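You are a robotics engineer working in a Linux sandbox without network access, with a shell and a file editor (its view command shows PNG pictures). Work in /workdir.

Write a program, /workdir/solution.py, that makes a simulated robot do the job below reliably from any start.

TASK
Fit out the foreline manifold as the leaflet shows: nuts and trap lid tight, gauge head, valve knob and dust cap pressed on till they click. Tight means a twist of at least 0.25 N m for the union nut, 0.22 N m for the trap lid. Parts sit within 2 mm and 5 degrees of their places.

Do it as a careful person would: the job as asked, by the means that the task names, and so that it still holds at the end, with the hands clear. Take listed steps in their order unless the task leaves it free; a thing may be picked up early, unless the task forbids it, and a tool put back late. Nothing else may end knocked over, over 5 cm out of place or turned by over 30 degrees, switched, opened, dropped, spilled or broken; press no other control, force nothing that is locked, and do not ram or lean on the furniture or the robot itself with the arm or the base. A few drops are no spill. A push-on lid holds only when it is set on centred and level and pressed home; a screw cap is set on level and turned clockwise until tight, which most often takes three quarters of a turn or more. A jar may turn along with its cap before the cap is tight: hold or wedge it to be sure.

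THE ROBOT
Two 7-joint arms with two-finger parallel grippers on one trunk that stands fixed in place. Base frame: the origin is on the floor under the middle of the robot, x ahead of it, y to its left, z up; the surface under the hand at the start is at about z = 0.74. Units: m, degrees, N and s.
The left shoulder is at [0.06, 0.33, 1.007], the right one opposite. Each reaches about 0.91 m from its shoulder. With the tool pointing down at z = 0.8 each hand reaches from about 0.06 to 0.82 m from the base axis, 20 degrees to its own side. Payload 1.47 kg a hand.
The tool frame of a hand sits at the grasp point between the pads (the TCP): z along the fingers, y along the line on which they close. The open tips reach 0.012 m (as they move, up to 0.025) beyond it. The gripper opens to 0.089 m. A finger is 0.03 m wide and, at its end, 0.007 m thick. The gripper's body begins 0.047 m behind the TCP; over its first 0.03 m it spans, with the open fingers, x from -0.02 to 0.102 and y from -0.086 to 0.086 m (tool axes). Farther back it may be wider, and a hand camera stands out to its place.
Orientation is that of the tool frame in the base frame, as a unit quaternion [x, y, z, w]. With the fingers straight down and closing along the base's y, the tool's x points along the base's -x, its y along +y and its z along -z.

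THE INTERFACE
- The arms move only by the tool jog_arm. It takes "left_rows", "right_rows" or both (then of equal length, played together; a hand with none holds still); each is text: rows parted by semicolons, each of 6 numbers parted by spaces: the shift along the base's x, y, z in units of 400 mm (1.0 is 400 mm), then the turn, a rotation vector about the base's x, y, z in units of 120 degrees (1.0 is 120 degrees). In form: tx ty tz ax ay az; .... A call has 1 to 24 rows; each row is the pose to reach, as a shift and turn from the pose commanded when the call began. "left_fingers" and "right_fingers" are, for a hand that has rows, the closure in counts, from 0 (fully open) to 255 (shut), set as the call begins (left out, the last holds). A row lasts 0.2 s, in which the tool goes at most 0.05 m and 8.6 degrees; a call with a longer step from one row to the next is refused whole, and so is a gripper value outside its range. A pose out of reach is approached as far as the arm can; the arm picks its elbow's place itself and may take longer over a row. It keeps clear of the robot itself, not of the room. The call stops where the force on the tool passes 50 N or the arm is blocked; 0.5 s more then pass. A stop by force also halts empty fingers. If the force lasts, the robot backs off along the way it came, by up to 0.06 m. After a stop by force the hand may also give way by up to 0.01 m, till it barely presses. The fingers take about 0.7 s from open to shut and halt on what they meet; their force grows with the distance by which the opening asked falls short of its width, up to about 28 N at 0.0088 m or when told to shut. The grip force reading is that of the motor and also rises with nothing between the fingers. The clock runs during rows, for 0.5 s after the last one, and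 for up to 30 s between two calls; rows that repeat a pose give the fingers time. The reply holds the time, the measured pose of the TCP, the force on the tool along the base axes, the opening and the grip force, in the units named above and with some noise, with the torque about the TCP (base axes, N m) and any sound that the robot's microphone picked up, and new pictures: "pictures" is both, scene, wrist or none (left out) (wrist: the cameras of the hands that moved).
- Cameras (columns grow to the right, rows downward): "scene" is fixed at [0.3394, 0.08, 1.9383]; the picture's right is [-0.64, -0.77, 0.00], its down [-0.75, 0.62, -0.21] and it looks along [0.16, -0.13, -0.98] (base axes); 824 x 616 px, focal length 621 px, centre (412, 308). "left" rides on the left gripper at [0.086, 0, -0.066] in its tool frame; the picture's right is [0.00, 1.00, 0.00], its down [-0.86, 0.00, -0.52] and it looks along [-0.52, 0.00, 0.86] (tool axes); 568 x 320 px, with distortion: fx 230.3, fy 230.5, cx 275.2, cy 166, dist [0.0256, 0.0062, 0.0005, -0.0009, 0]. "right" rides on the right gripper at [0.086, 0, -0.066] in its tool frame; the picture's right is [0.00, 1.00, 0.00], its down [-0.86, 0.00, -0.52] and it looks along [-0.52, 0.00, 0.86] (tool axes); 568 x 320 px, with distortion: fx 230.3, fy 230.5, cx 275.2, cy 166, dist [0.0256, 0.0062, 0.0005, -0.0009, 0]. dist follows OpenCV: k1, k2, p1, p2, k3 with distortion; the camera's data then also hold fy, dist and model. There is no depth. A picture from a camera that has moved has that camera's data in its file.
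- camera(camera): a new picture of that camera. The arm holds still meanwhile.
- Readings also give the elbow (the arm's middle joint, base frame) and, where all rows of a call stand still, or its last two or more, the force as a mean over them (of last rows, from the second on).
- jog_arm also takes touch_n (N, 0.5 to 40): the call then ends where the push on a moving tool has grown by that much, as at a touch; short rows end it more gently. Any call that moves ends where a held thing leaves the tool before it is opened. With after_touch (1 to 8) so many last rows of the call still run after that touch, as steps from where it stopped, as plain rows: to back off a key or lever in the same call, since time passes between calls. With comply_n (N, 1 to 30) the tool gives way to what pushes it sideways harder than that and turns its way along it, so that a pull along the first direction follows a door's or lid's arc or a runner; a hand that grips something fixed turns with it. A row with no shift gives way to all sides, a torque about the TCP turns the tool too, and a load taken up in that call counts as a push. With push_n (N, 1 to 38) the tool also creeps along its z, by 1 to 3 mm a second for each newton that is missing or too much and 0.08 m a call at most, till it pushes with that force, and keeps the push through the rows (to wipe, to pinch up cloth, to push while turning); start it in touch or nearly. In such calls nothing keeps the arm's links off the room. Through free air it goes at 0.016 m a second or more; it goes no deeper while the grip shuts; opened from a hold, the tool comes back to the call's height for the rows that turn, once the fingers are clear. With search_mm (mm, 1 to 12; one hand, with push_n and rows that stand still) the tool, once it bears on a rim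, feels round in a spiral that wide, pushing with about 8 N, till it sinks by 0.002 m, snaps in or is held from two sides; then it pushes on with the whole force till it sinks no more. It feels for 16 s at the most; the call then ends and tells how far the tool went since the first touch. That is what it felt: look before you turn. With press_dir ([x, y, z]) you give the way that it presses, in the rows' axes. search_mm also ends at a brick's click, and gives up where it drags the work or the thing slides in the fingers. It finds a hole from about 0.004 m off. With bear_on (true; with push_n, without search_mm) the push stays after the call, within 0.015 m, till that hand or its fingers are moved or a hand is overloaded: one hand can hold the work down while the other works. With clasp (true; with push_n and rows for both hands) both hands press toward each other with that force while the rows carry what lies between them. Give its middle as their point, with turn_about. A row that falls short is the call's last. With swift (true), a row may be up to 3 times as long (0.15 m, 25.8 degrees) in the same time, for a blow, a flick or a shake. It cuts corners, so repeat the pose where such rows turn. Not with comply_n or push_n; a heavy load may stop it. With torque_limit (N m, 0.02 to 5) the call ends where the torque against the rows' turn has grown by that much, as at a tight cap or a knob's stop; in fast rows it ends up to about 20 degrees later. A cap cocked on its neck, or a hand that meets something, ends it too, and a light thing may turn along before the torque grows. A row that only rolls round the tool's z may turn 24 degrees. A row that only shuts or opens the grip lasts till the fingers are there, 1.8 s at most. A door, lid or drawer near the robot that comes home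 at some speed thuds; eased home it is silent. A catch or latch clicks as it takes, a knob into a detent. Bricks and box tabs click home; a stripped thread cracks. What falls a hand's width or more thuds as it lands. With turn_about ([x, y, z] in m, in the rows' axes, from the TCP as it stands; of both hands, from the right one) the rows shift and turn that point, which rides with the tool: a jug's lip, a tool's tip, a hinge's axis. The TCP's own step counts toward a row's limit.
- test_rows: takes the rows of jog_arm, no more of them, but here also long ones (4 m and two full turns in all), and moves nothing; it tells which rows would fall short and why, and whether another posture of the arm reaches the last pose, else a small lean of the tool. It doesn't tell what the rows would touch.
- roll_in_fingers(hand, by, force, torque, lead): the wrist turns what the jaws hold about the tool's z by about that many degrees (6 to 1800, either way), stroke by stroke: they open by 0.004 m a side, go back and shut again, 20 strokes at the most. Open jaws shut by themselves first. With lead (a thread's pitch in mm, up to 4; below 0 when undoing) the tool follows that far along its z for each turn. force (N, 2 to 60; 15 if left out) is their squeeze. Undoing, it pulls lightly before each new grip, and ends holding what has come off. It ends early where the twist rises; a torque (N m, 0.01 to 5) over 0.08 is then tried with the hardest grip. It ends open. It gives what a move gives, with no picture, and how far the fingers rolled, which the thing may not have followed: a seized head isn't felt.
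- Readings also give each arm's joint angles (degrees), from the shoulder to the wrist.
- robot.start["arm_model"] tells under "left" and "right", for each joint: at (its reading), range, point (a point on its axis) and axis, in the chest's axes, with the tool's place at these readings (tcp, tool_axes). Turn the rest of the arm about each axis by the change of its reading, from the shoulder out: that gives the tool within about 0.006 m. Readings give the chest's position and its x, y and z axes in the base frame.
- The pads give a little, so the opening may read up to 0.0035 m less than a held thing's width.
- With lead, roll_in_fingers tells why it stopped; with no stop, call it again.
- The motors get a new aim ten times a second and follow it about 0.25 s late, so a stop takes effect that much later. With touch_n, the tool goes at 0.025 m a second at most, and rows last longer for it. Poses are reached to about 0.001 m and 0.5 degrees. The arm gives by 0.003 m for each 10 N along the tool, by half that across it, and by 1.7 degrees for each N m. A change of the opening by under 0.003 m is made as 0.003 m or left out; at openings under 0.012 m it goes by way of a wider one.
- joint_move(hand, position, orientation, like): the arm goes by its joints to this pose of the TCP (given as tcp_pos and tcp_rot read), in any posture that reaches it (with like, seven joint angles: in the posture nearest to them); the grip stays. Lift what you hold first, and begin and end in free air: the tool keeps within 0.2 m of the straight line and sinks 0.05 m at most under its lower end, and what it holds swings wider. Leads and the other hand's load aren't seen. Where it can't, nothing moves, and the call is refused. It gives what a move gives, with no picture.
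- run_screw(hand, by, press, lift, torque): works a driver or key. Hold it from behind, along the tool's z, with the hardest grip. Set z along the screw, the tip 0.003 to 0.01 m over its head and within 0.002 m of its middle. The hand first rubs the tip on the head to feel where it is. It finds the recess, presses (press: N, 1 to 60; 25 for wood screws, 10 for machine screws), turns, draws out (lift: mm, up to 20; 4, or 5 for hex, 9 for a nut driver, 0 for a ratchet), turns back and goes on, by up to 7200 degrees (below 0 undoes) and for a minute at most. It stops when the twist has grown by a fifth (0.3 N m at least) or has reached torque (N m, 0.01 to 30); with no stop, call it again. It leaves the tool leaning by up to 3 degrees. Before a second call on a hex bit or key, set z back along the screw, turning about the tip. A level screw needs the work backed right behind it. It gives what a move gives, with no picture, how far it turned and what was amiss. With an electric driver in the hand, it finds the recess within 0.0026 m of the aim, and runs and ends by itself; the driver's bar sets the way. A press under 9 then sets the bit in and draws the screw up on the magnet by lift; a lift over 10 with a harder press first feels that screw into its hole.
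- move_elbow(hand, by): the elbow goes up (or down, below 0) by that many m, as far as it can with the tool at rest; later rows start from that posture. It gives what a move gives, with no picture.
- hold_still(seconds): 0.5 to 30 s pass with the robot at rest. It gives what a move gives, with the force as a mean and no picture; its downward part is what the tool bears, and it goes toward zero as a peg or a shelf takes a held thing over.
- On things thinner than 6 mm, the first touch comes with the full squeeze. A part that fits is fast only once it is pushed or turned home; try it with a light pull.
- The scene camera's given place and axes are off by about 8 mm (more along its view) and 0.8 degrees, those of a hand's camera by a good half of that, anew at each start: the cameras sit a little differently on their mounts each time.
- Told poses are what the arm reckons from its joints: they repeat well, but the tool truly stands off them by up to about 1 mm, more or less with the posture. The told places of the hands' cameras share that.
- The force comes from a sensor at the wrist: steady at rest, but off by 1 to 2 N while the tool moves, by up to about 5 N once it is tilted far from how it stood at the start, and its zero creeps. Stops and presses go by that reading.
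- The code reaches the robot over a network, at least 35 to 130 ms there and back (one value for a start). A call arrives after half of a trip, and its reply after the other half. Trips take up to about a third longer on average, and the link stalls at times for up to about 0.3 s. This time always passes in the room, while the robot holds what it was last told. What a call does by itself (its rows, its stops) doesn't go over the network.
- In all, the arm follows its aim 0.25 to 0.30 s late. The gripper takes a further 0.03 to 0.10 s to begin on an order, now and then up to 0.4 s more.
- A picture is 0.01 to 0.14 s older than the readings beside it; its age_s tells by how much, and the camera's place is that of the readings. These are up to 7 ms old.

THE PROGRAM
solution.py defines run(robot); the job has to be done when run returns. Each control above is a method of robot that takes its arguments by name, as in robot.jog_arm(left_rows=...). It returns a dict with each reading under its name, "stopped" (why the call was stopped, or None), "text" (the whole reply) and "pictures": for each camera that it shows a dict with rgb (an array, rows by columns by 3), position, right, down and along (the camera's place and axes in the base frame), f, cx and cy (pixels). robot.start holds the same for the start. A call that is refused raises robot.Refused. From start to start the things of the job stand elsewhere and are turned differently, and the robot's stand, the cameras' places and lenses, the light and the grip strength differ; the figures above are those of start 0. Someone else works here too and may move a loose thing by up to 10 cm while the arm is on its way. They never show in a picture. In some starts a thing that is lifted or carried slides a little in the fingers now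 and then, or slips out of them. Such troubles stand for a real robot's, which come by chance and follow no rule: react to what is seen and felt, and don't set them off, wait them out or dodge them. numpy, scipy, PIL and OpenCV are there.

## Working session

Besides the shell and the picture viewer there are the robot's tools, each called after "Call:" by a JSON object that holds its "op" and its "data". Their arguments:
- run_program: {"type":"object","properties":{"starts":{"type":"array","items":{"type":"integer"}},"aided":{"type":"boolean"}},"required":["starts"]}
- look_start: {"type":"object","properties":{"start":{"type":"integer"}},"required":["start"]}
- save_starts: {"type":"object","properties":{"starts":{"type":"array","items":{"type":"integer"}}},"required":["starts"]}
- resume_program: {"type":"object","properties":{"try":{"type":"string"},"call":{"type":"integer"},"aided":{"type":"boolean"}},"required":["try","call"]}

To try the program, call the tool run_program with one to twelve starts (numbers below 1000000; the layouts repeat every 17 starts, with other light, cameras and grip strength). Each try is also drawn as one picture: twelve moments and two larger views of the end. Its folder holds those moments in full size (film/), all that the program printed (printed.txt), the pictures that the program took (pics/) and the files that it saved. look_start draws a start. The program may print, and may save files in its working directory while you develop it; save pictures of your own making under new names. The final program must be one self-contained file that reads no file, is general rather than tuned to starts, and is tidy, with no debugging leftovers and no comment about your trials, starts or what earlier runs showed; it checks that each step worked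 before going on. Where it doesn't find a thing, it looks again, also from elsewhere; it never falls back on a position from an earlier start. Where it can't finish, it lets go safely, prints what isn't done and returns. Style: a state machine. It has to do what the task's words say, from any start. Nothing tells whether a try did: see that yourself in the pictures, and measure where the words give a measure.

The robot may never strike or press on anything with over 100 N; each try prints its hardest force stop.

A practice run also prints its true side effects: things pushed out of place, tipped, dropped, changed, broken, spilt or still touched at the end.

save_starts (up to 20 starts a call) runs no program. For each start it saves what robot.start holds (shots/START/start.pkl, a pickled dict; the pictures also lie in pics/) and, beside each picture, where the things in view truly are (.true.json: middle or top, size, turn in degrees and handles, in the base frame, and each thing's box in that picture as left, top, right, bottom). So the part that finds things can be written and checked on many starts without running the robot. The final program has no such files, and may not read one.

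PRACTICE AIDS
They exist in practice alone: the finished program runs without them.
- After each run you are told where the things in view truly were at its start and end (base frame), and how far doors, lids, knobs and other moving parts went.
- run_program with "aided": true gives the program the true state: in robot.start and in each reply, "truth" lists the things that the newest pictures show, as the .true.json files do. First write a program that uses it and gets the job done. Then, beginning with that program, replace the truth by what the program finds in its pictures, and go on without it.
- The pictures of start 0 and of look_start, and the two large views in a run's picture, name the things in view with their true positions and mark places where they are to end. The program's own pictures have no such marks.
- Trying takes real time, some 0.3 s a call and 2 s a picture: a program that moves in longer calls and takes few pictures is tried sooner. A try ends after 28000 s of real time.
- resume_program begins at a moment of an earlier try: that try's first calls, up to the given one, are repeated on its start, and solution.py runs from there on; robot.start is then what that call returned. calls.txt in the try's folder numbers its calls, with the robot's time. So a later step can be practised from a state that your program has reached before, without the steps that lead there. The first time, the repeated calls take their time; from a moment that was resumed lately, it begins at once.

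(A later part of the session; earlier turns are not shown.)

Call:
{"op": "run_program", "data": {"starts": [100,101,102,103,104,105,106,107,108,109,110,111], "aided": false}}

```text
start 100: the program ran to its end; ended at 1838 s after 999 calls; force stops 0; side effects: none; picture: runs/024_start100/film.png
truly, at the start (base frame, m): small centring ring middle [0.69, 0.389, 0.745], turned -60.0 degrees; gauge tube middle [0.765, -0.062, 0.766], turned -149.0 degrees; small centring ring middle [0.659, 0.26, 0.745], turned 12.0 degrees; valve housing middle [0.54, -0.009, 0.763], turned -174.0 degrees; small centring ring middle [0.572, 0.103, 0.745], turned 65.0 degrees; blanking stopper middle [0.6, -0.191, 0.756], turned 15.0 degrees; small centring ring middle [0.528, 0.335, 0.745], turned 156.0 degrees; hose nozzle middle [0.768, 0.063, 0.765], turned 47.0 degrees; drying cartridge middle [0.743, 0.182, 0.763], turned -124.0 degrees; large centring ring middle [0.815, 0.271, 0.745], turned 35.0 degrees; union nut middle [0.573, 0.245, 0.752], turned -145.0 degrees; union nut middle [0.489, 0.154, 0.752], turned 16.0 degrees; union nut middle [0.476, 0.058, 0.752], turned 90.0 degrees; union nut middle [0.463, -0.161, 0.752], turned 99.0 degrees; gauge head middle [0.556, -0.128, 0.758], turned -78.0 degrees; valve knob middle [0.509, -0.403, 0.748], turned 101.0 degrees
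truly, at the end (base frame, m): gauge tube middle [0.675, 0.05, 0.821], turned -81.0 degrees; valve housing middle [0.675, -0.03, 0.818], turned -107.0 degrees; blanking stopper middle [0.675, -0.11, 0.811], turned 71.0 degrees; hose nozzle middle [0.675, -0.191, 0.82], turned 32.0 degrees; union nut middle [0.675, -0.19, 0.793], turned -50.0 degrees; union nut middle [0.675, -0.11, 0.793], turned -34.0 degrees; union nut middle [0.675, 0.05, 0.793], turned 30.0 degrees; union nut middle [0.675, -0.03, 0.793], turned 51.0 degrees; gauge head middle [0.675, 0.05, 0.855], turned -45.0 degrees; valve knob middle [0.675, -0.03, 0.839], turned 179.0 degrees; dust cap middle [0.675, -0.191, 0.837], turned -70.0 degrees; trap lid middle [0.675, 0.132, 0.819], turned -61.0 degrees; yellow plug middle [0.482, 0.494, 0.746], turned 0.0 degrees
done 18;  setback: no hand can get at the union nut | setback: the union nut is not to be seen | setback: the union nut is not on its port | setback: the union nut left the fingers | the manifold is fitted out

start 101: the program ran to its end; ended at 1338 s after 770 calls; force stops 0; side effects: none; picture: runs/024_start101/film.png
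truly, at the start (base frame, m): small centring ring middle [0.537, 0.025, 0.745], turned -125.0 degrees; gauge tube middle [0.581, -0.265, 0.766], turned -125.0 degrees; small centring ring middle [0.563, -0.111, 0.745], turned -15.0 degrees; valve housing middle [0.555, -0.343, 0.763], turned 132.0 degrees; small centring ring middle [0.722, -0.192, 0.745], turned 168.0 degrees; blanking stopper middle [0.48, -0.319, 0.756], turned -76.0 degrees; small centring ring middle [0.779, 0.047, 0.745], turned -35.0 degrees; hose nozzle middle [0.825, -0.348, 0.765], turned -149.0 degrees; drying cartridge middle [0.603, 0.059, 0.763], turned 111.0 degrees; large centring ring middle [0.718, 0.206, 0.745], turned -111.0 degrees; union nut middle [0.635, 0.178, 0.752], turned 84.0 degrees; union nut middle [0.53, 0.118, 0.752], turned 4.0 degrees; union nut middle [0.524, 0.315, 0.752], turned -27.0 degrees; union nut middle [0.499, -0.228, 0.752], turned -152.0 degrees; gauge head middle [0.487, -0.08, 0.758], turned 6.0 degrees; valve knob middle [0.638, -0.417, 0.748], turned 144.0 degrees
truly, at the end (base frame, m): gauge tube middle [0.675, 0.0, 0.821], turned -82.0 degrees; valve housing middle [0.674, -0.079, 0.818], turned 113.0 degrees; blanking stopper middle [0.675, -0.16, 0.811], turned -77.0 degrees; hose nozzle middle [0.675, -0.24, 0.82], turned -68.0 degrees; union nut middle [0.675, -0.16, 0.793], turned 73.0 degrees; union nut middle [0.675, 0.0, 0.793], turned 7.0 degrees; union nut middle [0.675, -0.24, 0.793], turned -46.0 degrees; union nut middle [0.675, -0.08, 0.793], turned -41.0 degrees; gauge head middle [0.675, 0.0, 0.855], turned -54.0 degrees; valve knob middle [0.674, -0.079, 0.839], turned -127.0 degrees; dust cap middle [0.675, -0.24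, 0.837], turned 103.0 degrees; trap lid middle [0.675, 0.082, 0.819], turned 112.0 degrees; yellow plug middle [0.482, 0.444, 0.746], turned 0.0 degrees
done 18;  the manifold is fitted out

start 102: the program ran to its end; ended at 1459 s after 837 calls; force stops 0; side effects: none; picture: runs/024_start102/film.png
truly, at the start (base frame, m): small centring ring middle [0.511, 0.255, 0.745], turned -144.0 degrees; gauge tube middle [0.76, -0.162, 0.766], turned -23.0 degrees; small centring ring middle [0.766, -0.029, 0.745], turned 54.0 degrees; valve housing middle [0.574, -0.007, 0.763], turned -149.0 degrees; small centring ring middle [0.49, -0.319, 0.745], turned 146.0 degrees; blanking stopper middle [0.873, -0.435, 0.756], turned 163.0 degrees; small centring ring middle [0.812, 0.136, 0.745], turned 20.0 degrees; hose nozzle middle [0.786, -0.273, 0.765], turned 32.0 degrees; drying cartridge middle [0.756, 0.213, 0.763], turned 0.0 degrees; large centring ring middle [0.67, 0.24, 0.745], turned 176.0 degrees; union nut middle [0.681, 0.109, 0.752], turned -176.0 degrees; union nut middle [0.506, 0.125, 0.752], turned -63.0 degrees; union nut middle [0.501, -0.065, 0.752], turned -96.0 degrees; union nut middle [0.6, 0.121, 0.752], turned 167.0 degrees; gauge head middle [0.51, -0.249, 0.758], turned 42.0 degrees; valve knob middle [0.696, -0.409, 0.748], turned 164.0 degrees
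truly, at the end (base frame, m): gauge tube middle [0.675, -0.05, 0.821], turned 54.0 degrees; valve housing middle [0.675, -0.13, 0.818], turned 159.0 degrees; blanking stopper middle [0.675, -0.21, 0.811], turned -120.0 degrees; hose nozzle middle [0.675, -0.29, 0.82], turned 73.0 degrees; union nut middle [0.675, -0.29, 0.793], turned 88.0 degrees; union nut middle [0.675, -0.21, 0.793], turned -131.0 degrees; union nut middle [0.675, -0.05, 0.793], turned -91.0 degrees; union nut middle [0.675, -0.13, 0.793], turned 93.0 degrees; gauge head middle [0.675, -0.05, 0.855], turned 2.0 degrees; valve knob middle [0.675, -0.13, 0.839], turned 161.0 degrees; dust cap middle [0.675, -0.29, 0.837], turned -168.0 degrees; trap lid middle [0.675, 0.032, 0.819], turned 3.0 degrees
done 18;  the manifold is fitted out

start 103: the program ran to its end; ended at 1357 s after 755 calls; force stops 1, the hardest at 50 N; side effects: none; picture: runs/024_start103/film.png
truly, at the start (base frame, m): small centring ring middle [0.38, 0.049, 0.745], turned -70.0 degrees; gauge tube middle [0.429, -0.098, 0.766], turned -109.0 degrees; small centring ring middle [0.661, 0.209, 0.745], turned 48.0 degrees; valve housing middle [0.547, -0.291, 0.763], turned 36.0 degrees; small centring ring middle [0.67, 0.039, 0.745], turned 127.0 degrees; blanking stopper middle [0.671, -0.102, 0.756], turned -172.0 degrees; small centring ring middle [0.493, 0.09, 0.745], turned 104.0 degrees; hose nozzle middle [0.432, -0.259, 0.765], turned -135.0 degrees; drying cartridge middle [0.405, 0.357, 0.763], turned 16.0 degrees; large centring ring middle [0.494, 0.351, 0.745], turned 124.0 degrees; union nut middle [0.436, 0.249, 0.752], turned -119.0 degrees; union nut middle [0.752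, 0.382, 0.752], turned -123.0 degrees; union nut middle [0.477, 0.161, 0.752], turned -146.0 degrees; union nut middle [0.339, -0.044, 0.752], turned 50.0 degrees; gauge head middle [0.461, 0.007, 0.758], turned 116.0 degrees; valve knob middle [0.374, -0.171, 0.748], turned -133.0 degrees
truly, at the end (base frame, m): gauge tube middle [0.575, 0.1, 0.821], turned -81.0 degrees; valve housing middle [0.575, 0.02, 0.818], turned 41.0 degrees; blanking stopper middle [0.575, -0.06, 0.811], turned 147.0 degrees; hose nozzle middle [0.575, -0.14, 0.82], turned -137.0 degrees; union nut middle [0.575, -0.06, 0.793], turned -37.0 degrees; union nut middle [0.575, -0.14, 0.793], turned -73.0 degrees; union nut middle [0.575, 0.1, 0.793], turned 159.0 degrees; union nut middle [0.575, 0.02, 0.793], turned 140.0 degrees; gauge head middle [0.575, 0.1, 0.855], turned 86.0 degrees; valve knob middle [0.575, 0.02, 0.839], turned -145.0 degrees; dust cap middle [0.575, -0.14, 0.837], turned 11.0 degrees; trap lid middle [0.575, 0.182, 0.819], turned 123.0 degrees; yellow plug middle [0.382, 0.544, 0.746], turned 0.0 degrees; orange plug middle [0.424, 0.544, 0.746], turned 0.0 degrees; green plug middle [0.466, 0.544, 0.746], turned 0.0 degrees
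done 18;  setback: the trap lid on the trap port does not go on | the manifold is fitted out

start 104: the program ran to its end; ended at 1223 s after 740 calls; force stops 0; side effects: none; picture: runs/024_start104/film.png
truly, at the start (base frame, m): small centring ring middle [0.428, 0.233, 0.745], turned 134.0 degrees; gauge tube middle [0.409, -0.179, 0.766], turned -93.0 degrees; small centring ring middle [0.339, 0.487, 0.745], turned -99.0 degrees; valve housing middle [0.338, -0.27, 0.763], turned 98.0 degrees; small centring ring middle [0.644, -0.078, 0.745], turned 103.0 degrees; blanking stopper middle [0.457, -0.308, 0.756], turned 121.0 degrees; small centring ring middle [0.625, 0.229, 0.745], turned 0.0 degrees; hose nozzle middle [0.607, 0.075, 0.765], turned 36.0 degrees; drying cartridge middle [0.584, 0.361, 0.763], turned -50.0 degrees; large centring ring middle [0.414, 0.422, 0.745], turned 93.0 degrees; union nut middle [0.355, 0.332, 0.752], turned 114.0 degrees; union nut middle [0.516, 0.496, 0.752], turned -163.0 degrees; union nut middle [0.287, 0.149, 0.752], turned -170.0 degrees; union nut middle [0.405, 0.131, 0.752], turned -148.0 degrees; gauge head middle [0.4, -0.015, 0.758], turned 77.0 degrees; valve knob middle [0.342, -0.205, 0.748], turned -103.0 degrees
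truly, at the end (base frame, m): gauge tube middle [0.526, 0.15, 0.821], turned -66.0 degrees; valve housing middle [0.526, 0.07, 0.818], turned 96.0 degrees; blanking stopper middle [0.525, -0.01, 0.811], turned 118.0 degrees; hose nozzle middle [0.526, -0.09, 0.82], turned -20.0 degrees; union nut middle [0.525, -0.01, 0.793], turned 102.0 degrees; union nut middle [0.525, -0.09, 0.793], turned 174.0 degrees; union nut middle [0.525, 0.07, 0.793], turned 157.0 degrees; union nut middle [0.525, 0.15, 0.793], turned -172.0 degrees; gauge head middle [0.526, 0.15, 0.855], turned 52.0 degrees; valve knob middle [0.526, 0.07, 0.839], turned -95.0 degrees; dust cap middle [0.526, -0.09, 0.837], turned -95.0 degrees; trap lid middle [0.525, 0.232, 0.819], turned -57.0 degrees; yellow plug middle [0.332, 0.594, 0.746], turned 0.0 degrees; orange plug middle [0.374, 0.594, 0.746], turned 0.0 degrees; green plug middle [0.416, 0.594, 0.746], turned 0.0 degrees
done 18;  setback: the drying cartridge is not where it was seen | setback: the small ring on the spare port does not go on | the manifold is fitted out

start 105: the program ran to its end; ended at 1388 s after 803 calls; force stops 0; side effects: none; picture: runs/024_start105/film.png
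truly, at the start (base frame, m): small centring ring middle [0.551, 0.142, 0.745], turned 135.0 degrees; gauge tube middle [0.617, -0.304, 0.766], turned 39.0 degrees; small centring ring middle [0.424, 0.376, 0.745], turned -42.0 degrees; valve housing middle [0.798, 0.127, 0.763], turned 81.0 degrees; small centring ring middle [0.575, 0.238, 0.745], turned -92.0 degrees; blanking stopper middle [0.429, -0.389, 0.756], turned -151.0 degrees; small centring ring middle [0.534, -0.155, 0.745], turned -178.0 degrees; hose nozzle middle [0.699, -0.107, 0.765], turned -45.0 degrees; drying cartridge middle [0.637, 0.3, 0.763], turned -137.0 degrees; large centring ring middle [0.707, -0.007, 0.745], turned -95.0 degrees; union nut middle [0.719, 0.368, 0.752], turned -54.0 degrees; union nut middle [0.464, 0.188, 0.752], turned 95.0 degrees; union nut middle [0.426, 0.076, 0.752], turned -94.0 degrees; union nut middle [0.488, -0.023, 0.752], turned -175.0 degrees; gauge head middle [0.506, -0.217, 0.758], turned -173.0 degrees; valve knob middle [0.547, -0.366, 0.748], turned 127.0 degrees
truly, at the end (base frame, m): gauge tube middle [0.625, 0.05, 0.821], turned 22.0 degrees; valve housing middle [0.626, -0.03, 0.818], turned 7.0 degrees; blanking stopper middle [0.626, -0.11, 0.811], turned -42.0 degrees; hose nozzle middle [0.625, -0.19, 0.82], turned 35.0 degrees; union nut middle [0.625, -0.19, 0.793], turned -103.0 degrees; union nut middle [0.625, -0.11, 0.793], turned 9.0 degrees; union nut middle [0.625, -0.03, 0.793], turned -123.0 degrees; union nut middle [0.625, 0.05, 0.793], turned 162.0 degrees; gauge head middle [0.625, 0.05, 0.855], turned 131.0 degrees; valve knob middle [0.626, -0.03, 0.839], turned -118.0 degrees; dust cap middle [0.625, -0.19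, 0.837], turned 158.0 degrees; trap lid middle [0.625, 0.132, 0.819], turned 126.0 degrees; yellow plug middle [0.432, 0.494, 0.746], turned 0.0 degrees; orange plug middle [0.474, 0.494, 0.746], turned 0.0 degrees
done 18;  setback: the small ring on the gauge port does not go on | the manifold is fitted out

start 106: the program ran to its end; ended at 1501 s after 827 calls; force stops 0; side effects: none; picture: runs/024_start106/film.png
truly, at the start (base frame, m): small centring ring middle [0.569, -0.109, 0.745], turned 101.0 degrees; gauge tube middle [0.668, -0.3, 0.766], turned -170.0 degrees; small centring ring middle [0.56, 0.189, 0.745], turned 39.0 degrees; valve housing middle [0.566, -0.208, 0.763], turned -48.0 degrees; small centring ring middle [0.493, -0.148, 0.745], turned 74.0 degrees; blanking stopper middle [0.516, -0.4, 0.756], turned 26.0 degrees; small centring ring middle [0.587, -0.301, 0.745], turned -169.0 degrees; hose nozzle middle [0.774, -0.004, 0.765], turned -138.0 degrees; drying cartridge middle [0.585, 0.349, 0.763], turned 140.0 degrees; large centring ring middle [0.784, 0.316, 0.745], turned -107.0 degrees; union nut middle [0.667, 0.312, 0.752], turned 135.0 degrees; union nut middle [0.522, 0.078, 0.752], turned -112.0 degrees; union nut middle [0.568, -0.014, 0.752], turned -84.0 degrees; union nut middle [0.779, 0.144, 0.752], turned 35.0 degrees; gauge head middle [0.497, -0.258, 0.758], turned -76.0 degrees; valve knob middle [0.597, -0.407, 0.748], turned -21.0 degrees
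truly, at the end (base frame, m): gauge tube middle [0.676, 0.049, 0.821], turned -109.0 degrees; valve housing middle [0.676, -0.031, 0.818], turned -2.0 degrees; blanking stopper middle [0.676, -0.109, 0.811], turned 25.0 degrees; hose nozzle middle [0.675, -0.189, 0.82], turned -169.0 degrees; union nut middle [0.675, -0.11, 0.793], turned 151.0 degrees; union nut middle [0.675, 0.05, 0.793], turned -56.0 degrees; union nut middle [0.675, -0.03, 0.793], turned -120.0 degrees; union nut middle [0.675, -0.19, 0.793], turned -5.0 degrees; gauge head middle [0.676, 0.049, 0.855], turned -31.0 degrees; valve knob middle [0.676, -0.031, 0.839], turned 78.0 degrees; dust cap middle [0.675, -0.189, 0.837], turned 108.0 degrees; trap lid middle [0.675, 0.132, 0.819], turned 39.0 degrees; yellow plug middle [0.482, 0.494, 0.746], turned 0.0 degrees
done 18;  setback: the small ring on the pump port does not go on | setback: the gauge tube is not where it was seen | the manifold is fitted out

start 107: the program ran to its end; ended at 1410 s after 824 calls; force stops 1, the hardest at 65 N; side effects: none; picture: runs/024_start107/film.png
truly, at the start (base frame, m): small centring ring middle [0.736, -0.064, 0.745], turned -58.0 degrees; gauge tube middle [0.531, -0.181, 0.766], turned 149.0 degrees; small centring ring middle [0.673, 0.22, 0.745], turned 28.0 degrees; valve housing middle [0.524, -0.076, 0.763], turned 86.0 degrees; small centring ring middle [0.428, -0.011, 0.745], turned -156.0 degrees; blanking stopper middle [0.5, -0.313, 0.756], turned -4.0 degrees; small centring ring middle [0.726, 0.016, 0.745], turned 167.0 degrees; hose nozzle middle [0.426, -0.128, 0.765], turned -102.0 degrees; drying cartridge middle [0.712, 0.145, 0.763],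 turned -61.0 degrees; large centring ring middle [0.534, 0.189, 0.745], turned 53.0 degrees; union nut middle [0.428, 0.21, 0.752], turned -96.0 degrees; union nut middle [0.419, 0.129, 0.752], turned -100.0 degrees; union nut middle [0.532, 0.098, 0.752], turned 173.0 degrees; union nut middle [0.526, 0.296, 0.752], turned -62.0 degrees; gauge head middle [0.456, -0.207, 0.758], turned -73.0 degrees; valve knob middle [0.693, -0.261, 0.748], turned -122.0 degrees
truly, at the end (base frame, m): gauge tube middle [0.626, 0.05, 0.821], turned -149.0 degrees; valve housing middle [0.625, -0.03, 0.818], turned 138.0 degrees; blanking stopper middle [0.625, -0.11, 0.811], turned 68.0 degrees; hose nozzle middle [0.625, -0.191, 0.82], turned -101.0 degrees; union nut middle [0.625, -0.03, 0.793], turned -122.0 degrees; union nut middle [0.625, 0.05, 0.793], turned -40.0 degrees; union nut middle [0.625, -0.11, 0.793], turned 110.0 degrees; union nut middle [0.625, -0.19, 0.793], turned 2.0 degrees; gauge head middle [0.626, 0.05, 0.855], turned -140.0 degrees; valve knob middle [0.625, -0.03, 0.839], turned -146.0 degrees; dust cap middle [0.625, -0.191, 0.837], turned -104.0 degrees; trap lid middle [0.625, 0.132, 0.819], turned 178.0 degrees; yellow plug middle [0.432, 0.494, 0.746], turned 0.0 degrees; orange plug middle [0.474, 0.494, 0.746], turned 0.0 degrees
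done 18;  setback: the fingers shut to 0 mm on the large ring | setback: the blanking stopper on the spare port does not go on | setback: the union nut on the spare port does not go on | setback: the right hand was stopped: stopped in row 3 (right hand): th | the manifold is fitted out

start 108: the program ran to its end; ended at 1189 s after 700 calls; force stops 0; side effects: none; picture: runs/024_start108/film.png
truly, at the start (base frame, m): small centring ring middle [0.468, 0.085, 0.745], turned -86.0 degrees; gauge tube middle [0.449, -0.388, 0.766], turned 87.0 degrees; small centring ring middle [0.706, -0.162, 0.745], turned -130.0 degrees; valve housing middle [0.527, -0.324, 0.763], turned 26.0 degrees; small centring ring middle [0.704, -0.09, 0.745], turned -127.0 degrees; blanking stopper middle [0.689, -0.234, 0.756], turned 152.0 degrees; small centring ring middle [0.494, -0.498, 0.745], turned -62.0 degrees; hose nozzle middle [0.72, -0.449, 0.765], turned -146.0 degrees; drying cartridge middle [0.673, 0.138, 0.763], turned -70.0 degrees; large centring ring middle [0.6, 0.216, 0.745], turned 166.0 degrees; union nut middle [0.516, 0.277, 0.752], turned 12.0 degrees; union nut middle [0.449, 0.006, 0.752], turned 107.0 degrees; union nut middle [0.533, 0.019, 0.752], turned -10.0 degrees; union nut middle [0.522, -0.091, 0.752], turned -43.0 degrees; gauge head middle [0.526, -0.175, 0.758], turned -9.0 degrees; valve knob middle [0.641, -0.387, 0.748], turned 170.0 degrees
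truly, at the end (base frame, m): gauge tube middle [0.625, -0.05, 0.821], turned -145.0 degrees; valve housing middle [0.625, -0.13, 0.818], turned 125.0 degrees; blanking stopper middle [0.625, -0.21, 0.811], turned 144.0 degrees; hose nozzle middle [0.625, -0.289, 0.82], turned -146.0 degrees; union nut middle [0.625, -0.29, 0.793], turned -35.0 degrees; union nut middle [0.625, -0.05, 0.793], turned 32.0 degrees; union nut middle [0.625, -0.13, 0.793], turned -72.0 degrees; union nut middle [0.625, -0.21, 0.793], turned -84.0 degrees; gauge head middle [0.625, -0.05, 0.855], turned -37.0 degrees; valve knob middle [0.625, -0.13, 0.839], turned -54.0 degrees; dust cap middle [0.625, -0.289, 0.837], turned -75.0 degrees; trap lid middle [0.625, 0.032, 0.819], turned 161.0 degrees; yellow plug middle [0.432, 0.394, 0.746], turned 0.0 degrees; orange plug middle [0.474, 0.394, 0.746], turned 0.0 degrees
done 18;  the manifold is fitted out

start 109: the program ran to its end; ended at 1254 s after 746 calls; force stops 0; side effects: none; picture: runs/024_start109/film.png
truly, at the start (base frame, m): small centring ring middle [0.733, 0.126, 0.745], turned 5.0 degrees; gauge tube middle [0.547, -0.325, 0.766], turned 134.0 degrees; small centring ring middle [0.767, -0.104, 0.745], turned -95.0 degrees; valve housing middle [0.54, -0.25, 0.763], turned 51.0 degrees; small centring ring middle [0.591, -0.082, 0.745], turned -13.0 degrees; blanking stopper middle [0.573, -0.435, 0.756], turned -169.0 degrees; small centring ring middle [0.563, 0.008, 0.745], turned -89.0 degrees; hose nozzle middle [0.745, -0.29, 0.765], turned -95.0 degrees; drying cartridge middle [0.536, 0.256, 0.763], turned -55.0 degrees; large centring ring middle [0.598, 0.13, 0.745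], turned -56.0 degrees; union nut middle [0.621, 0.284, 0.752], turned 72.0 degrees; union nut middle [0.737, 0.225, 0.752], turned 138.0 degrees; union nut middle [0.491, -0.016, 0.752], turned -100.0 degrees; union nut middle [0.49, -0.105, 0.752], turned -178.0 degrees; gauge head middle [0.483, 0.082, 0.758], turned -100.0 degrees; valve knob middle [0.472, -0.454, 0.748], turned -150.0 degrees
truly, at the end (base frame, m): gauge tube middle [0.676, -0.049, 0.821], turned 133.0 degrees; valve housing middle [0.675, -0.13, 0.818], turned 52.0 degrees; blanking stopper middle [0.676, -0.21, 0.811], turned -167.0 degrees; hose nozzle middle [0.676, -0.29, 0.82], turned -29.0 degrees; union nut middle [0.675, -0.29, 0.793], turned 55.0 degrees; union nut middle [0.675, -0.21, 0.793], turned -179.0 degrees; union nut middle [0.675, -0.05, 0.793], turned -91.0 degrees; union nut middle [0.675, -0.13, 0.793], turned 110.0 degrees; gauge head middle [0.676, -0.049, 0.855], turned -154.0 degrees; valve knob middle [0.675, -0.13, 0.839], turned -33.0 degrees; dust cap middle [0.676, -0.29, 0.837], turned -13.0 degrees; trap lid middle [0.675, 0.032, 0.819], turned -51.0 degrees
done 18;  the manifold is fitted out

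start 110: the program ran to its end; ended at 1656 s after 838 calls; force stops 0; side effects: none; picture: runs/024_start110/film.png
truly, at the start (base frame, m): small centring ring middle [0.438, 0.141, 0.745], turned 44.0 degrees; gauge tube middle [0.363, -0.397, 0.766], turned -72.0 degrees; small centring ring middle [0.248, -0.272, 0.745], turned 56.0 degrees; valve housing middle [0.346, -0.205, 0.763], turned -107.0 degrees; small centring ring middle [0.516, 0.062, 0.745], turned 57.0 degrees; blanking stopper middle [0.513, -0.146, 0.756], turned -42.0 degrees; small centring ring middle [0.239, -0.447, 0.745], turned 164.0 degrees; hose nozzle middle [0.52, -0.349, 0.765], turned -119.0 degrees; drying cartridge middle [0.321, 0.121, 0.763], turned 30.0 degrees; large centring ring middle [0.245, 0.166, 0.745], turned 83.0 degrees; union nut middle [0.557, 0.168, 0.752], turned -108.0 degrees; union nut middle [0.286, 0.032, 0.752], turned -47.0 degrees; union nut middle [0.36, 0.274, 0.752], turned 123.0 degrees; union nut middle [0.508, -0.033, 0.752], turned -94.0 degrees; gauge head middle [0.303, -0.059, 0.758], turned -13.0 degrees; valve knob middle [0.338, -0.297, 0.748], turned 27.0 degrees
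truly, at the end (base frame, m): small centring ring middle [0.425, -0.29, 0.792], turned 6.0 degrees; gauge tube middle [0.363, -0.397, 0.766], turned -72.0 degrees; small centring ring middle [0.426, -0.131, 0.792], turned 58.0 degrees; valve housing middle [0.346, -0.205, 0.763], turned -107.0 degrees; small centring ring middle [0.425, -0.05, 0.792], turned -4.0 degrees; blanking stopper middle [0.513, -0.146, 0.756], turned -42.0 degrees; small centring ring middle [0.425, -0.21, 0.792], turned -172.0 degrees; hose nozzle middle [0.52, -0.349, 0.765], turned -119.0 degrees; drying cartridge middle [0.425, 0.031, 0.797], turned 80.0 degrees; large centring ring middle [0.425, 0.032, 0.81], turned 154.0 degrees; union nut middle [0.557, 0.168, 0.752], turned -108.0 degrees; union nut middle [0.286, 0.032, 0.752], turned -47.0 degrees; union nut middle [0.36, 0.274, 0.752], turned 123.0 degrees; union nut middle [0.508, -0.033, 0.752], turned -94.0 degrees; gauge head middle [0.303, -0.059, 0.758], turned -13.0 degrees; valve knob middle [0.338, -0.297, 0.748], turned 27.0 degrees
done 1;  setback: the gauge tube is not to be seen | setback: the fingers shut to 0 mm on the gauge tube | setback: the gauge tube is not on its port | setback: the hose nozzle is not to be seen | setback: the hose nozzle is not on its port

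start 111: the program ran to its end; ended at 1259 s after 734 calls; force stops 0; side effects: none; picture: runs/024_start111/film.png
truly, at the start (base frame, m): small centring ring middle [0.501, 0.239, 0.745], turned -111.0 degrees; gauge tube middle [0.479, -0.087, 0.766], turned 2.0 degrees; small centring ring middle [0.467, -0.014, 0.745], turned 161.0 degrees; valve housing middle [0.403, 0.092, 0.763], turned 163.0 degrees; small centring ring middle [0.388, -0.027, 0.745], turned -145.0 degrees; blanking stopper middle [0.399, -0.099, 0.756], turned 175.0 degrees; small centring ring middle [0.653, 0.164, 0.745], turned -104.0 degrees; hose nozzle middle [0.505, -0.197, 0.765], turned -54.0 degrees; drying cartridge middle [0.707, 0.282, 0.763], turned 49.0 degrees; large centring ring middle [0.61, 0.362, 0.745], turned 158.0 degrees; union nut middle [0.443, 0.403, 0.752], turned -113.0 degrees; union nut middle [0.487, 0.125, 0.752], turned -110.0 degrees; union nut middle [0.643, 0.048, 0.752], turned -152.0 degrees; union nut middle [0.427, 0.317, 0.752], turned 132.0 degrees; gauge head middle [0.651, -0.075, 0.758], turned -79.0 degrees; valve knob middle [0.419, -0.262, 0.748], turned -163.0 degrees
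truly, at the end (base frame, m): gauge tube middle [0.576, 0.101, 0.821], turned -48.0 degrees; valve housing middle [0.575, 0.02, 0.818], turned 162.0 degrees; blanking stopper middle [0.575, -0.06, 0.811], turned 171.0 degrees; hose nozzle middle [0.575, -0.141, 0.82], turned 38.0 degrees; union nut middle [0.575, -0.06, 0.793], turned -147.0 degrees; union nut middle [0.575, -0.14, 0.793], turned 177.0 degrees; union nut middle [0.575, 0.1, 0.793], turned 150.0 degrees; union nut middle [0.575, 0.02, 0.793], turned 99.0 degrees; gauge head middle [0.576, 0.101, 0.855], turned 68.0 degrees; valve knob middle [0.575, 0.02, 0.839], turned -111.0 degrees; dust cap middle [0.575, -0.141, 0.837], turned 167.0 degrees; trap lid middle [0.575, 0.182, 0.819], turned -110.0 degrees; yellow plug middle [0.382, 0.544, 0.746], turned 0.0 degrees; orange plug middle [0.424, 0.544, 0.746], turned 0.0 degrees; green plug middle [0.466, 0.544, 0.746], turned 0.0 degrees
done 18;  the manifold is fitted out
```

```bash
cd /workdir/dev; for s in 100 101 102 103 104 105 106 107 108 109 110 111; do echo == $s; grep -E "PRINT setback|REAL|Traceback" ../runs/024_start$s/log.txt | cut -c1-220 | head -20; done
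```

```text
== 100
 142  212.3 PRINT setback: the small ring is not where it was seen
 421  728.2 PRINT setback: the union nut left the fingers
 650 1191.6 PRINT setback: no hand can get at the union nut
 684 1260.8 PRINT setback: the union nut is not to be seen
 693 1277.0 PRINT setback: the union nut is not on its port
 794 1494.5 PRINT setback: the union nut left the fingers
 999 1838.0 REAL 1871.542145729065
== 101
 770 1338.0 REAL 1421.4698324203491
== 102
 837 1459.4 REAL 1570.9125678539276
== 103
 513  922.1 PRINT setback: the trap lid on the trap port does not go on
 755 1356.9 REAL 1458.5112986564636
== 104
  96  150.5 PRINT setback: the drying cartridge is not where it was seen
 246  371.4 PRINT setback: the small ring on the spare port does not go on
 740 1223.0 REAL 1287.7031407356262
== 105
 142  204.8 PRINT setback: the small ring on the gauge port does not go on
 803 1388.4 REAL 1439.6433808803558
== 106
 195  310.3 PRINT setback: the small ring on the pump port does not go on
 333  559.8 PRINT setback: the gauge tube is not where it was seen
 827 1501.4 REAL 1591.7882742881775
== 107
 138  199.6 PRINT setback: the fingers shut to 0 mm on the large ring
 348  553.6 PRINT setback: the blanking stopper on the spare port does not go on
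 505  852.4 PRINT setback: the union nut on the spare port does not go on
 506  853.6 PRINT setback: the right hand was stopped: stopped in row 3 (right hand): the force on the tool passed its limit at 65 N (the readings are from after the stop); the commanded pose is now the measured one
 824 1410.4 REAL 1517.4150853157043
== 108
 700 1189.0 REAL 1269.9692406654358
== 109
 746 1254.4 REAL 1324.363695859909
== 110
 329  573.9 PRINT setback: the hose nozzle is not to be seen
 342  597.8 PRINT setback: the hose nozzle is not on its port
 424  761.2 PRINT setback: the hose nozzle is not to be seen
 435  787.4 PRINT setback: the fingers shut to 0 mm on the hose nozzle
 440  795.9 PRINT setback: the hose nozzle is not on its port
 523  969.4 PRINT setback: the hose nozzle is not to be seen
 534  994.4 PRINT setback: the fingers shut to 0 mm on the hose nozzle
 540 1003.9 PRINT setback: the hose nozzle is not on its port
 637 1217.3 PRINT setback: the hose nozzle is not to be seen
 649 1242.6 PRINT setback: the hose nozzle is not on its port
 716 1362.8 PRINT setback: the gauge tube is not to be seen
 724 1382.4 PRINT setback: the fingers shut to 0 mm on the gauge tube
 729 1391.1 PRINT setback: the gauge tube is not on its port
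 824 1625.0 PRINT setback: the hose nozzle is not to be seen
 836 1652.1 PRINT setback: the hose nozzle is not on its port
 838 1656.1 REAL 1551.8430557250977
== 111
 734 1258.8 REAL 1326.9995658397675
```

```bash
cd /workdir/dev && sed -n 300,540p src/g_job.py
```

```text
            dev("PORT", port, arm.rims[port], [(((b.base - socket.base)[:2] * 1e3).round(2).tolist(), round(q, 2)) for b, q in fits])  #dev
        dev("CAL2", arm.side, len(marks), miss, correction, placed)  #dev
        arm.correction = correction
        self.manifold = Manifold(np.append(placed.origin[:2], BENCH), placed.angle)

    def feel_port(self, port):
        """Views of a port from two opposite sides, whose errors cancel, and the felt height of its rim."""
        arm, socket = self.arm, self.manifold.socket(port)
        top, opening = np.append(socket.base[:2], socket.top), 2 * socket.shape.radius - 0.013
        pose = Pose(top + UP * 0.06, arm.aim(top) + (90 if arm.wrist_angle > 0 else -90))
        travel(arm, pose, self.terrain(), 0.07)
        views = [arm.look()]
        arm.roll(-2 * arm.twist(pose))
        views.append(arm.look())
        touch = Pose(top + UP * tip_reach(opening), arm.pose.yaw)
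        arm.go(touch.shifted(UP * 0.008), 0.015, opening=opening)
        if not arm.feel_down(touch, 4 * MM):
            raise Trouble(f"the rim of the {port} port is not where it seemed")
        return views, arm.position[2] - tip_reach(arm.opening)

    # ------------------------------------------------------------ states: choosing and finding a part

    def onward_grips(self, task, body, terrain):
        """The grips that bring a part on: straight to its port, or toward upright if it is upset."""
        if body.upright:
            return [grip for arm in self.servers(task.port) for grip in grips(arm, body, terrain, [0])]
        return [grip for arm in self.arms for grip in turning_grips(arm, body, terrain)]

    def price(self, grip):
        failures = sum(arm is grip.arm and apart(pose.position, grip.pose.position) < 0.03
                       and abs(wrap(pose.yaw - grip.pose.yaw)) < 35 for arm, pose in self.spurned)
        return grip.cost + 3 * (grip.arm is not self.arm) + 30 * (not grip.arm.rims) + 12 * failures

    def relays(self, task, body):
        """Options of price, task, grip and whether the part is set down on the bench again."""
        terrain = self.terrain(body)
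        return [(self.price(grip) + 15 + 3 * task.tries * (task.port not in arm.rims), task, grip, True)
                for arm in self.arms for grip in grips(arm, body, terrain, TILTS)]

    def step_options(self, tasks):
        """The options for the parts of one step, as far as the first task that has a good one."""
        options = []
        for task in tasks:
            for body in self.sightings(task.kind):
                way = 10 * apart(body.middle, self.manifold.socket(task.port).base)
                found = [(self.price(grip), task, grip, not body.upright)
                         for grip in self.onward_grips(task, body, self.terrain(body))]
                if not any(option[0] < 18 for option in found):
                    found += self.relays(task, body)
                options += [(price + way, *rest) for price, *rest in found]
            if any(option[0] < 12 for option in options):
                break
        return options

    def early_options(self):
        """The options for fetching a part that the fitted manifold would shut in."""
        for task in self.open_tasks:
            for body in self.sightings(task.kind) * (task.tries < 2):
                terrain = self.terrain(body, finished=True)
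                if not any(grip.clearance > 7 * MM
                           for arm in self.arms for grip in grips(arm, body, terrain, TILTS)):
                    options = self.relays(task, body)
                    if options:
                        return options
        return []

    def clearing_options(self, body):
        """The options for moving away the parts that stand next to one."""
        return [option for task in self.open_tasks for other in self.sightings(task.kind)
                if 0 < apart(other.middle, body.middle) < 0.085 for option in self.relays(task, other)]

    def choose(self):
        """Picks the next part of the leaflet's present step, and the hand and grip for it."""
        checkpoint(self)  #dev
        if not self.open_tasks:
            return None
        for self.task in self.open_tasks:
            if self.task.body:
                return self.examine
        tasks = [task for task in self.open_tasks if task.step == self.open_tasks[0].step]
        for self.task in tasks:
            if len(self.sightings(self.task.kind)) < len(self.wanted(self.task.kind)):
                return self.search
        body = self.sightings(self.task.kind)[0]
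        before_fittings = tasks[0].step == 4 and len(tasks) == len(SMALL_PORTS)
        options = ((before_fittings and self.early_options()) or self.step_options(tasks)
                   or self.clearing_options(body))
        if not options:
            self.lose(body)
            raise Trouble(f"no hand can get at the {body.kind}")
        _, self.task, self.grip, self.relay = min(options, key=lambda option: option[0])
        self.task.tries += 1
        dev("CHOSE", self.task, self.grip.arm.side, self.grip.body.foot.round(4), "lean %.0f yaw %.0f tilt %.0f clr %.1f cost %.1f" % (self.grip.body.lean, self.grip.pose.yaw, self.grip.pose.tilt, self.grip.clearance * 1e3, self.grip.cost), "relay" * self.relay, self.grip.later_tilt)  #dev
        return self.approach

    def search(self):
        """Looks for a missing part from the next lookout."""
        kind, origin = self.task.kind, self.manifold.origin
        lookouts = self.lookouts.setdefault(kind, self.round_of_lookouts(origin))
        if not lookouts:
            del self.lookouts[kind]
            self.upset.add(kind)
            self.refuted.clear()
            self.task.tries += 3
            self.task.body = self.on_port(self.task, FITS[kind].seat)
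            raise Trouble(f"the {kind} is not to be seen")
        lookout = lookouts.pop(0)
        if lookout is None:
            self.survey(self.scene(), origin, 0.66)
        else:
            spot, twist = np.append(lookout[0][:2], BENCH + 0.19), lookout[1]
            self.use(min(self.arms, key=lambda arm: apart(arm.shoulder, spot) + (not arm.rims)
                         + 0.15 * (arm is not self.arm)))
            travel(self.arm, self.arm.within_reach(spot, twist), self.terrain(), 0.085)
            self.survey(self.arm.look(), spot, 0.22)
        return self.choose

    def approach(self):
        """Looks at the part from just above it, since it may have been moved."""
        grip, arm, old = self.grip, self.grip.arm, self.grip.body
        self.use(arm)
        for pose in viewpoints(grip, self.terrain()):
            travel(arm, pose, self.terrain(), grip.opening)
            seen = [s.body for s in self.survey(arm.look(), old.middle, 0.13)
                    if s.body.kind == old.kind and apart(s.body.middle, old.middle) < 0.02]
            if seen or not any(s.body is old for s in self.loose):
                break
        if not seen:
            self.lose(old)
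            self.refuted.append(old)
            raise Trouble(f"the {old.kind} is not where it was seen")
        body, yaw = seen[0], grip.pose.yaw
        if body.lying:
            yaw += wrap(2 * (bearing(body.axis) - yaw)) / 2
        self.grip = (body.axis @ old.axis > 0.9 and abs(body.lean - old.lean) < 5
                     and try_grip(arm, body, self.terrain(body), yaw, grip.pose.tilt, grip.later_tilt))
        dev("AGAIN", ((body.middle - old.middle) * 1e3).round(1), self.grip and round(self.grip.clearance * 1e3, 1))  #dev
        if self.grip and self.grip.clearance > 0.6 * min(grip.clearance, 0.01):
            return self.take
        self.loose = self.loose_but(body) + [Sighting(body, 1.0, 0.5, 1.0)]
        return self.choose

    # ------------------------------------------------------------ states: taking and carrying

    def shut_on(self, body, width):
        """Grips a part, which the fingers centre between them."""
        arm = self.arm
        opening = arm.opening
        arm.set_fingers(0.0)
        reached = arm.opening
        if abs(reached - width) > 2.5 * MM:
            arm.set_fingers(opening)
            raise Trouble(f"the fingers shut to {reached / MM:.0f} mm on the {body.kind}")
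        closing = arm.axes[:, 1]
        arm.take_up(body.moved(closing * ((arm.position - body.middle) @ closing)))

    def take(self):
        """Feels the bench beside the part and grips the part at a known height over it."""
        grip, arm, rise = self.grip, self.arm, 0.0
        self.spurned.append((arm, grip.pose))
        travel(arm, grip.above, self.terrain(), grip.opening)
        self.lose(grip.body)
        lowest = grip.pose.at_height(BENCH + tip_drop(arm.opening, grip.pose.tilt))
        if arm.feel_down(lowest, 3 * MM) if grip.low_down else arm.slide(grip.pose, 5 * MM, touch_n=4):
            rise = arm.position[2] - lowest.position[2]
            if rise > 3.3 * MM:
                raise Trouble(f"a finger met something over the {grip.body.kind}")
        dev("LEVEL", round(BENCH + rise, 4), arm.read("wrist_force"), (arm.position - grip.pose.position).round(4))  #dev
        arm.go(grip.pose.shifted(UP * rise), 0.015)
        self.shut_on(grip.body.moved(UP * rise), grip.width)
        dev("HELD", grip.body.kind, "w %.4f" % arm.opening, (arm.load.base * 1e3).round(1))  #dev
        sabotage(self)  #dev
        self.spurned.pop()
        self.level, self.misfit = BENCH + rise, False
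        return self.set_down if self.relay else self.carry

    def over_port(self, height, offset=(0.0, 0.0), yaw=None):
        """The pose that holds the part's bottom at this height over its port's rim."""
        arm = self.arm
        offset = np.add(offset, self.stems.get(self.task.port, 0.0))
        pose = Pose(arm.rims[self.task.port] + [*offset, height], arm.pose.yaw if yaw is None else yaw)
        return pose.shifted(-pose.axes @ arm.load.base)

    def carry(self):
        rim = self.arm.rims[self.task.port]
        clear = self.stack_top(self.task.port) - rim[2] + 0.02
        travel(self.arm, self.over_port(clear, yaw=self.port_yaw(rim)), self.terrain())
        return self.seat

    def roomy_spots(self, radius):
        """Spots of the work area with room for a part, the handiest first."""
        area, spots = self.work_area(), disc_grid(self.manifold.origin, 0.5, 0.018)
        spots = spots[(spots[:, :2] @ area[:, :2].T + area[:, 2]).max(1) < -0.025]
        local = (spots - self.manifold.origin) @ level_axes(self.manifold.angle)
        room = np.linalg.norm(np.maximum(np.abs(local[:, :2]) - [0.05, 0.22], 0), axis=1)
        for body in [s.body for s in self.loose] + self.barred:
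            room = np.minimum(room, np.linalg.norm((spots - body.middle)[:, :2], axis=1) - body.spread)
        costs = (0.5 / room.clip(MM, 0.085) + 0.4 / self.manifold.from_edge(spots).clip(MM, 0.14)
                 + 6 * np.linalg.norm(spots - self.arm.position, axis=1) + 20 * (local[:, 0] > 0.02))
        return [spots[k] for k in np.argsort(costs) if room[k] > radius + 0.012]

    def free_pose(self):
        """A pose for setting the held part down, if may be where it can be brought on."""
        arm, grip = self.arm, self.grip
        now, later, spots = self.terrain(), self.terrain(finished=True), self.roomy_spots(grip.body.spread)
        demands = ((9 * MM, later), (3 * MM, now), (3 * MM, None))
        tilts = [grip.later_tilt] * (len(self.barred) < 4) + [grip.pose.tilt]
        port = self.manifold.socket(self.task.port).base
        for tilt, (least, terrain) in itertools.product(tilts, demands):
            for spot in spots if terrain else sorted(spots, key=lambda spot: apart(spot, port)):
                for pose in landings(arm, spot, tilt, grip.opening, now, least):
                    body = settled(pose.holding(arm.load))
                    if terrain is None or any(onward.clearance > least
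                                              for onward in self.onward_grips(self.task, body, terrain)):
                        return pose
                    if not body.lying:
                        break
        self.barred.clear()
        raise Trouble(f"there is no room to set the {arm.load.kind} down")

    def set_down(self):
        """Sets the held part on a spot that it has seen to be free, to be taken afresh."""
        arm, opening, pose = self.arm, self.grip.opening, self.free_pose()
        place = settled(pose.holding(arm.load))
        self.barred.append(place)
        travel(arm, pose.shifted(UP * HOVER), self.terrain())
        if pose.tilt < 50:
            self.survey(arm.look(), place.middle, 0.11, [arm.held, arm.held.moved(-UP * 0.012)])
            if self.terrain().clearance(pose.carry(skin_of(opening, arm.load))) < 2 * MM:
                raise Trouble("something stands where the bench seemed free")
        touched = arm.feel_down(pose, 4 * MM)
        dev("DOWN", touched, arm.held.foot.round(4), round(arm.held.lean), round(pose.tilt), round(arm.twist(pose)), arm.read("joint angles"))  #dev
        if not touched or arm.held.foot[2] > BENCH + 0.018:
            arm.go(pose.shifted(UP * HOVER))
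            raise Trouble("the bench is not free there")
        if self.misfit and arm.held.foot[2] < self.level + 1.2 * MM:
            self.note_misfit()
        self.misfit = False
        self.barred.clear()
        self.refuted.clear()
        self.loose.append(Sighting(settled(arm.held), 1.0, 0.7, 1.0))
```

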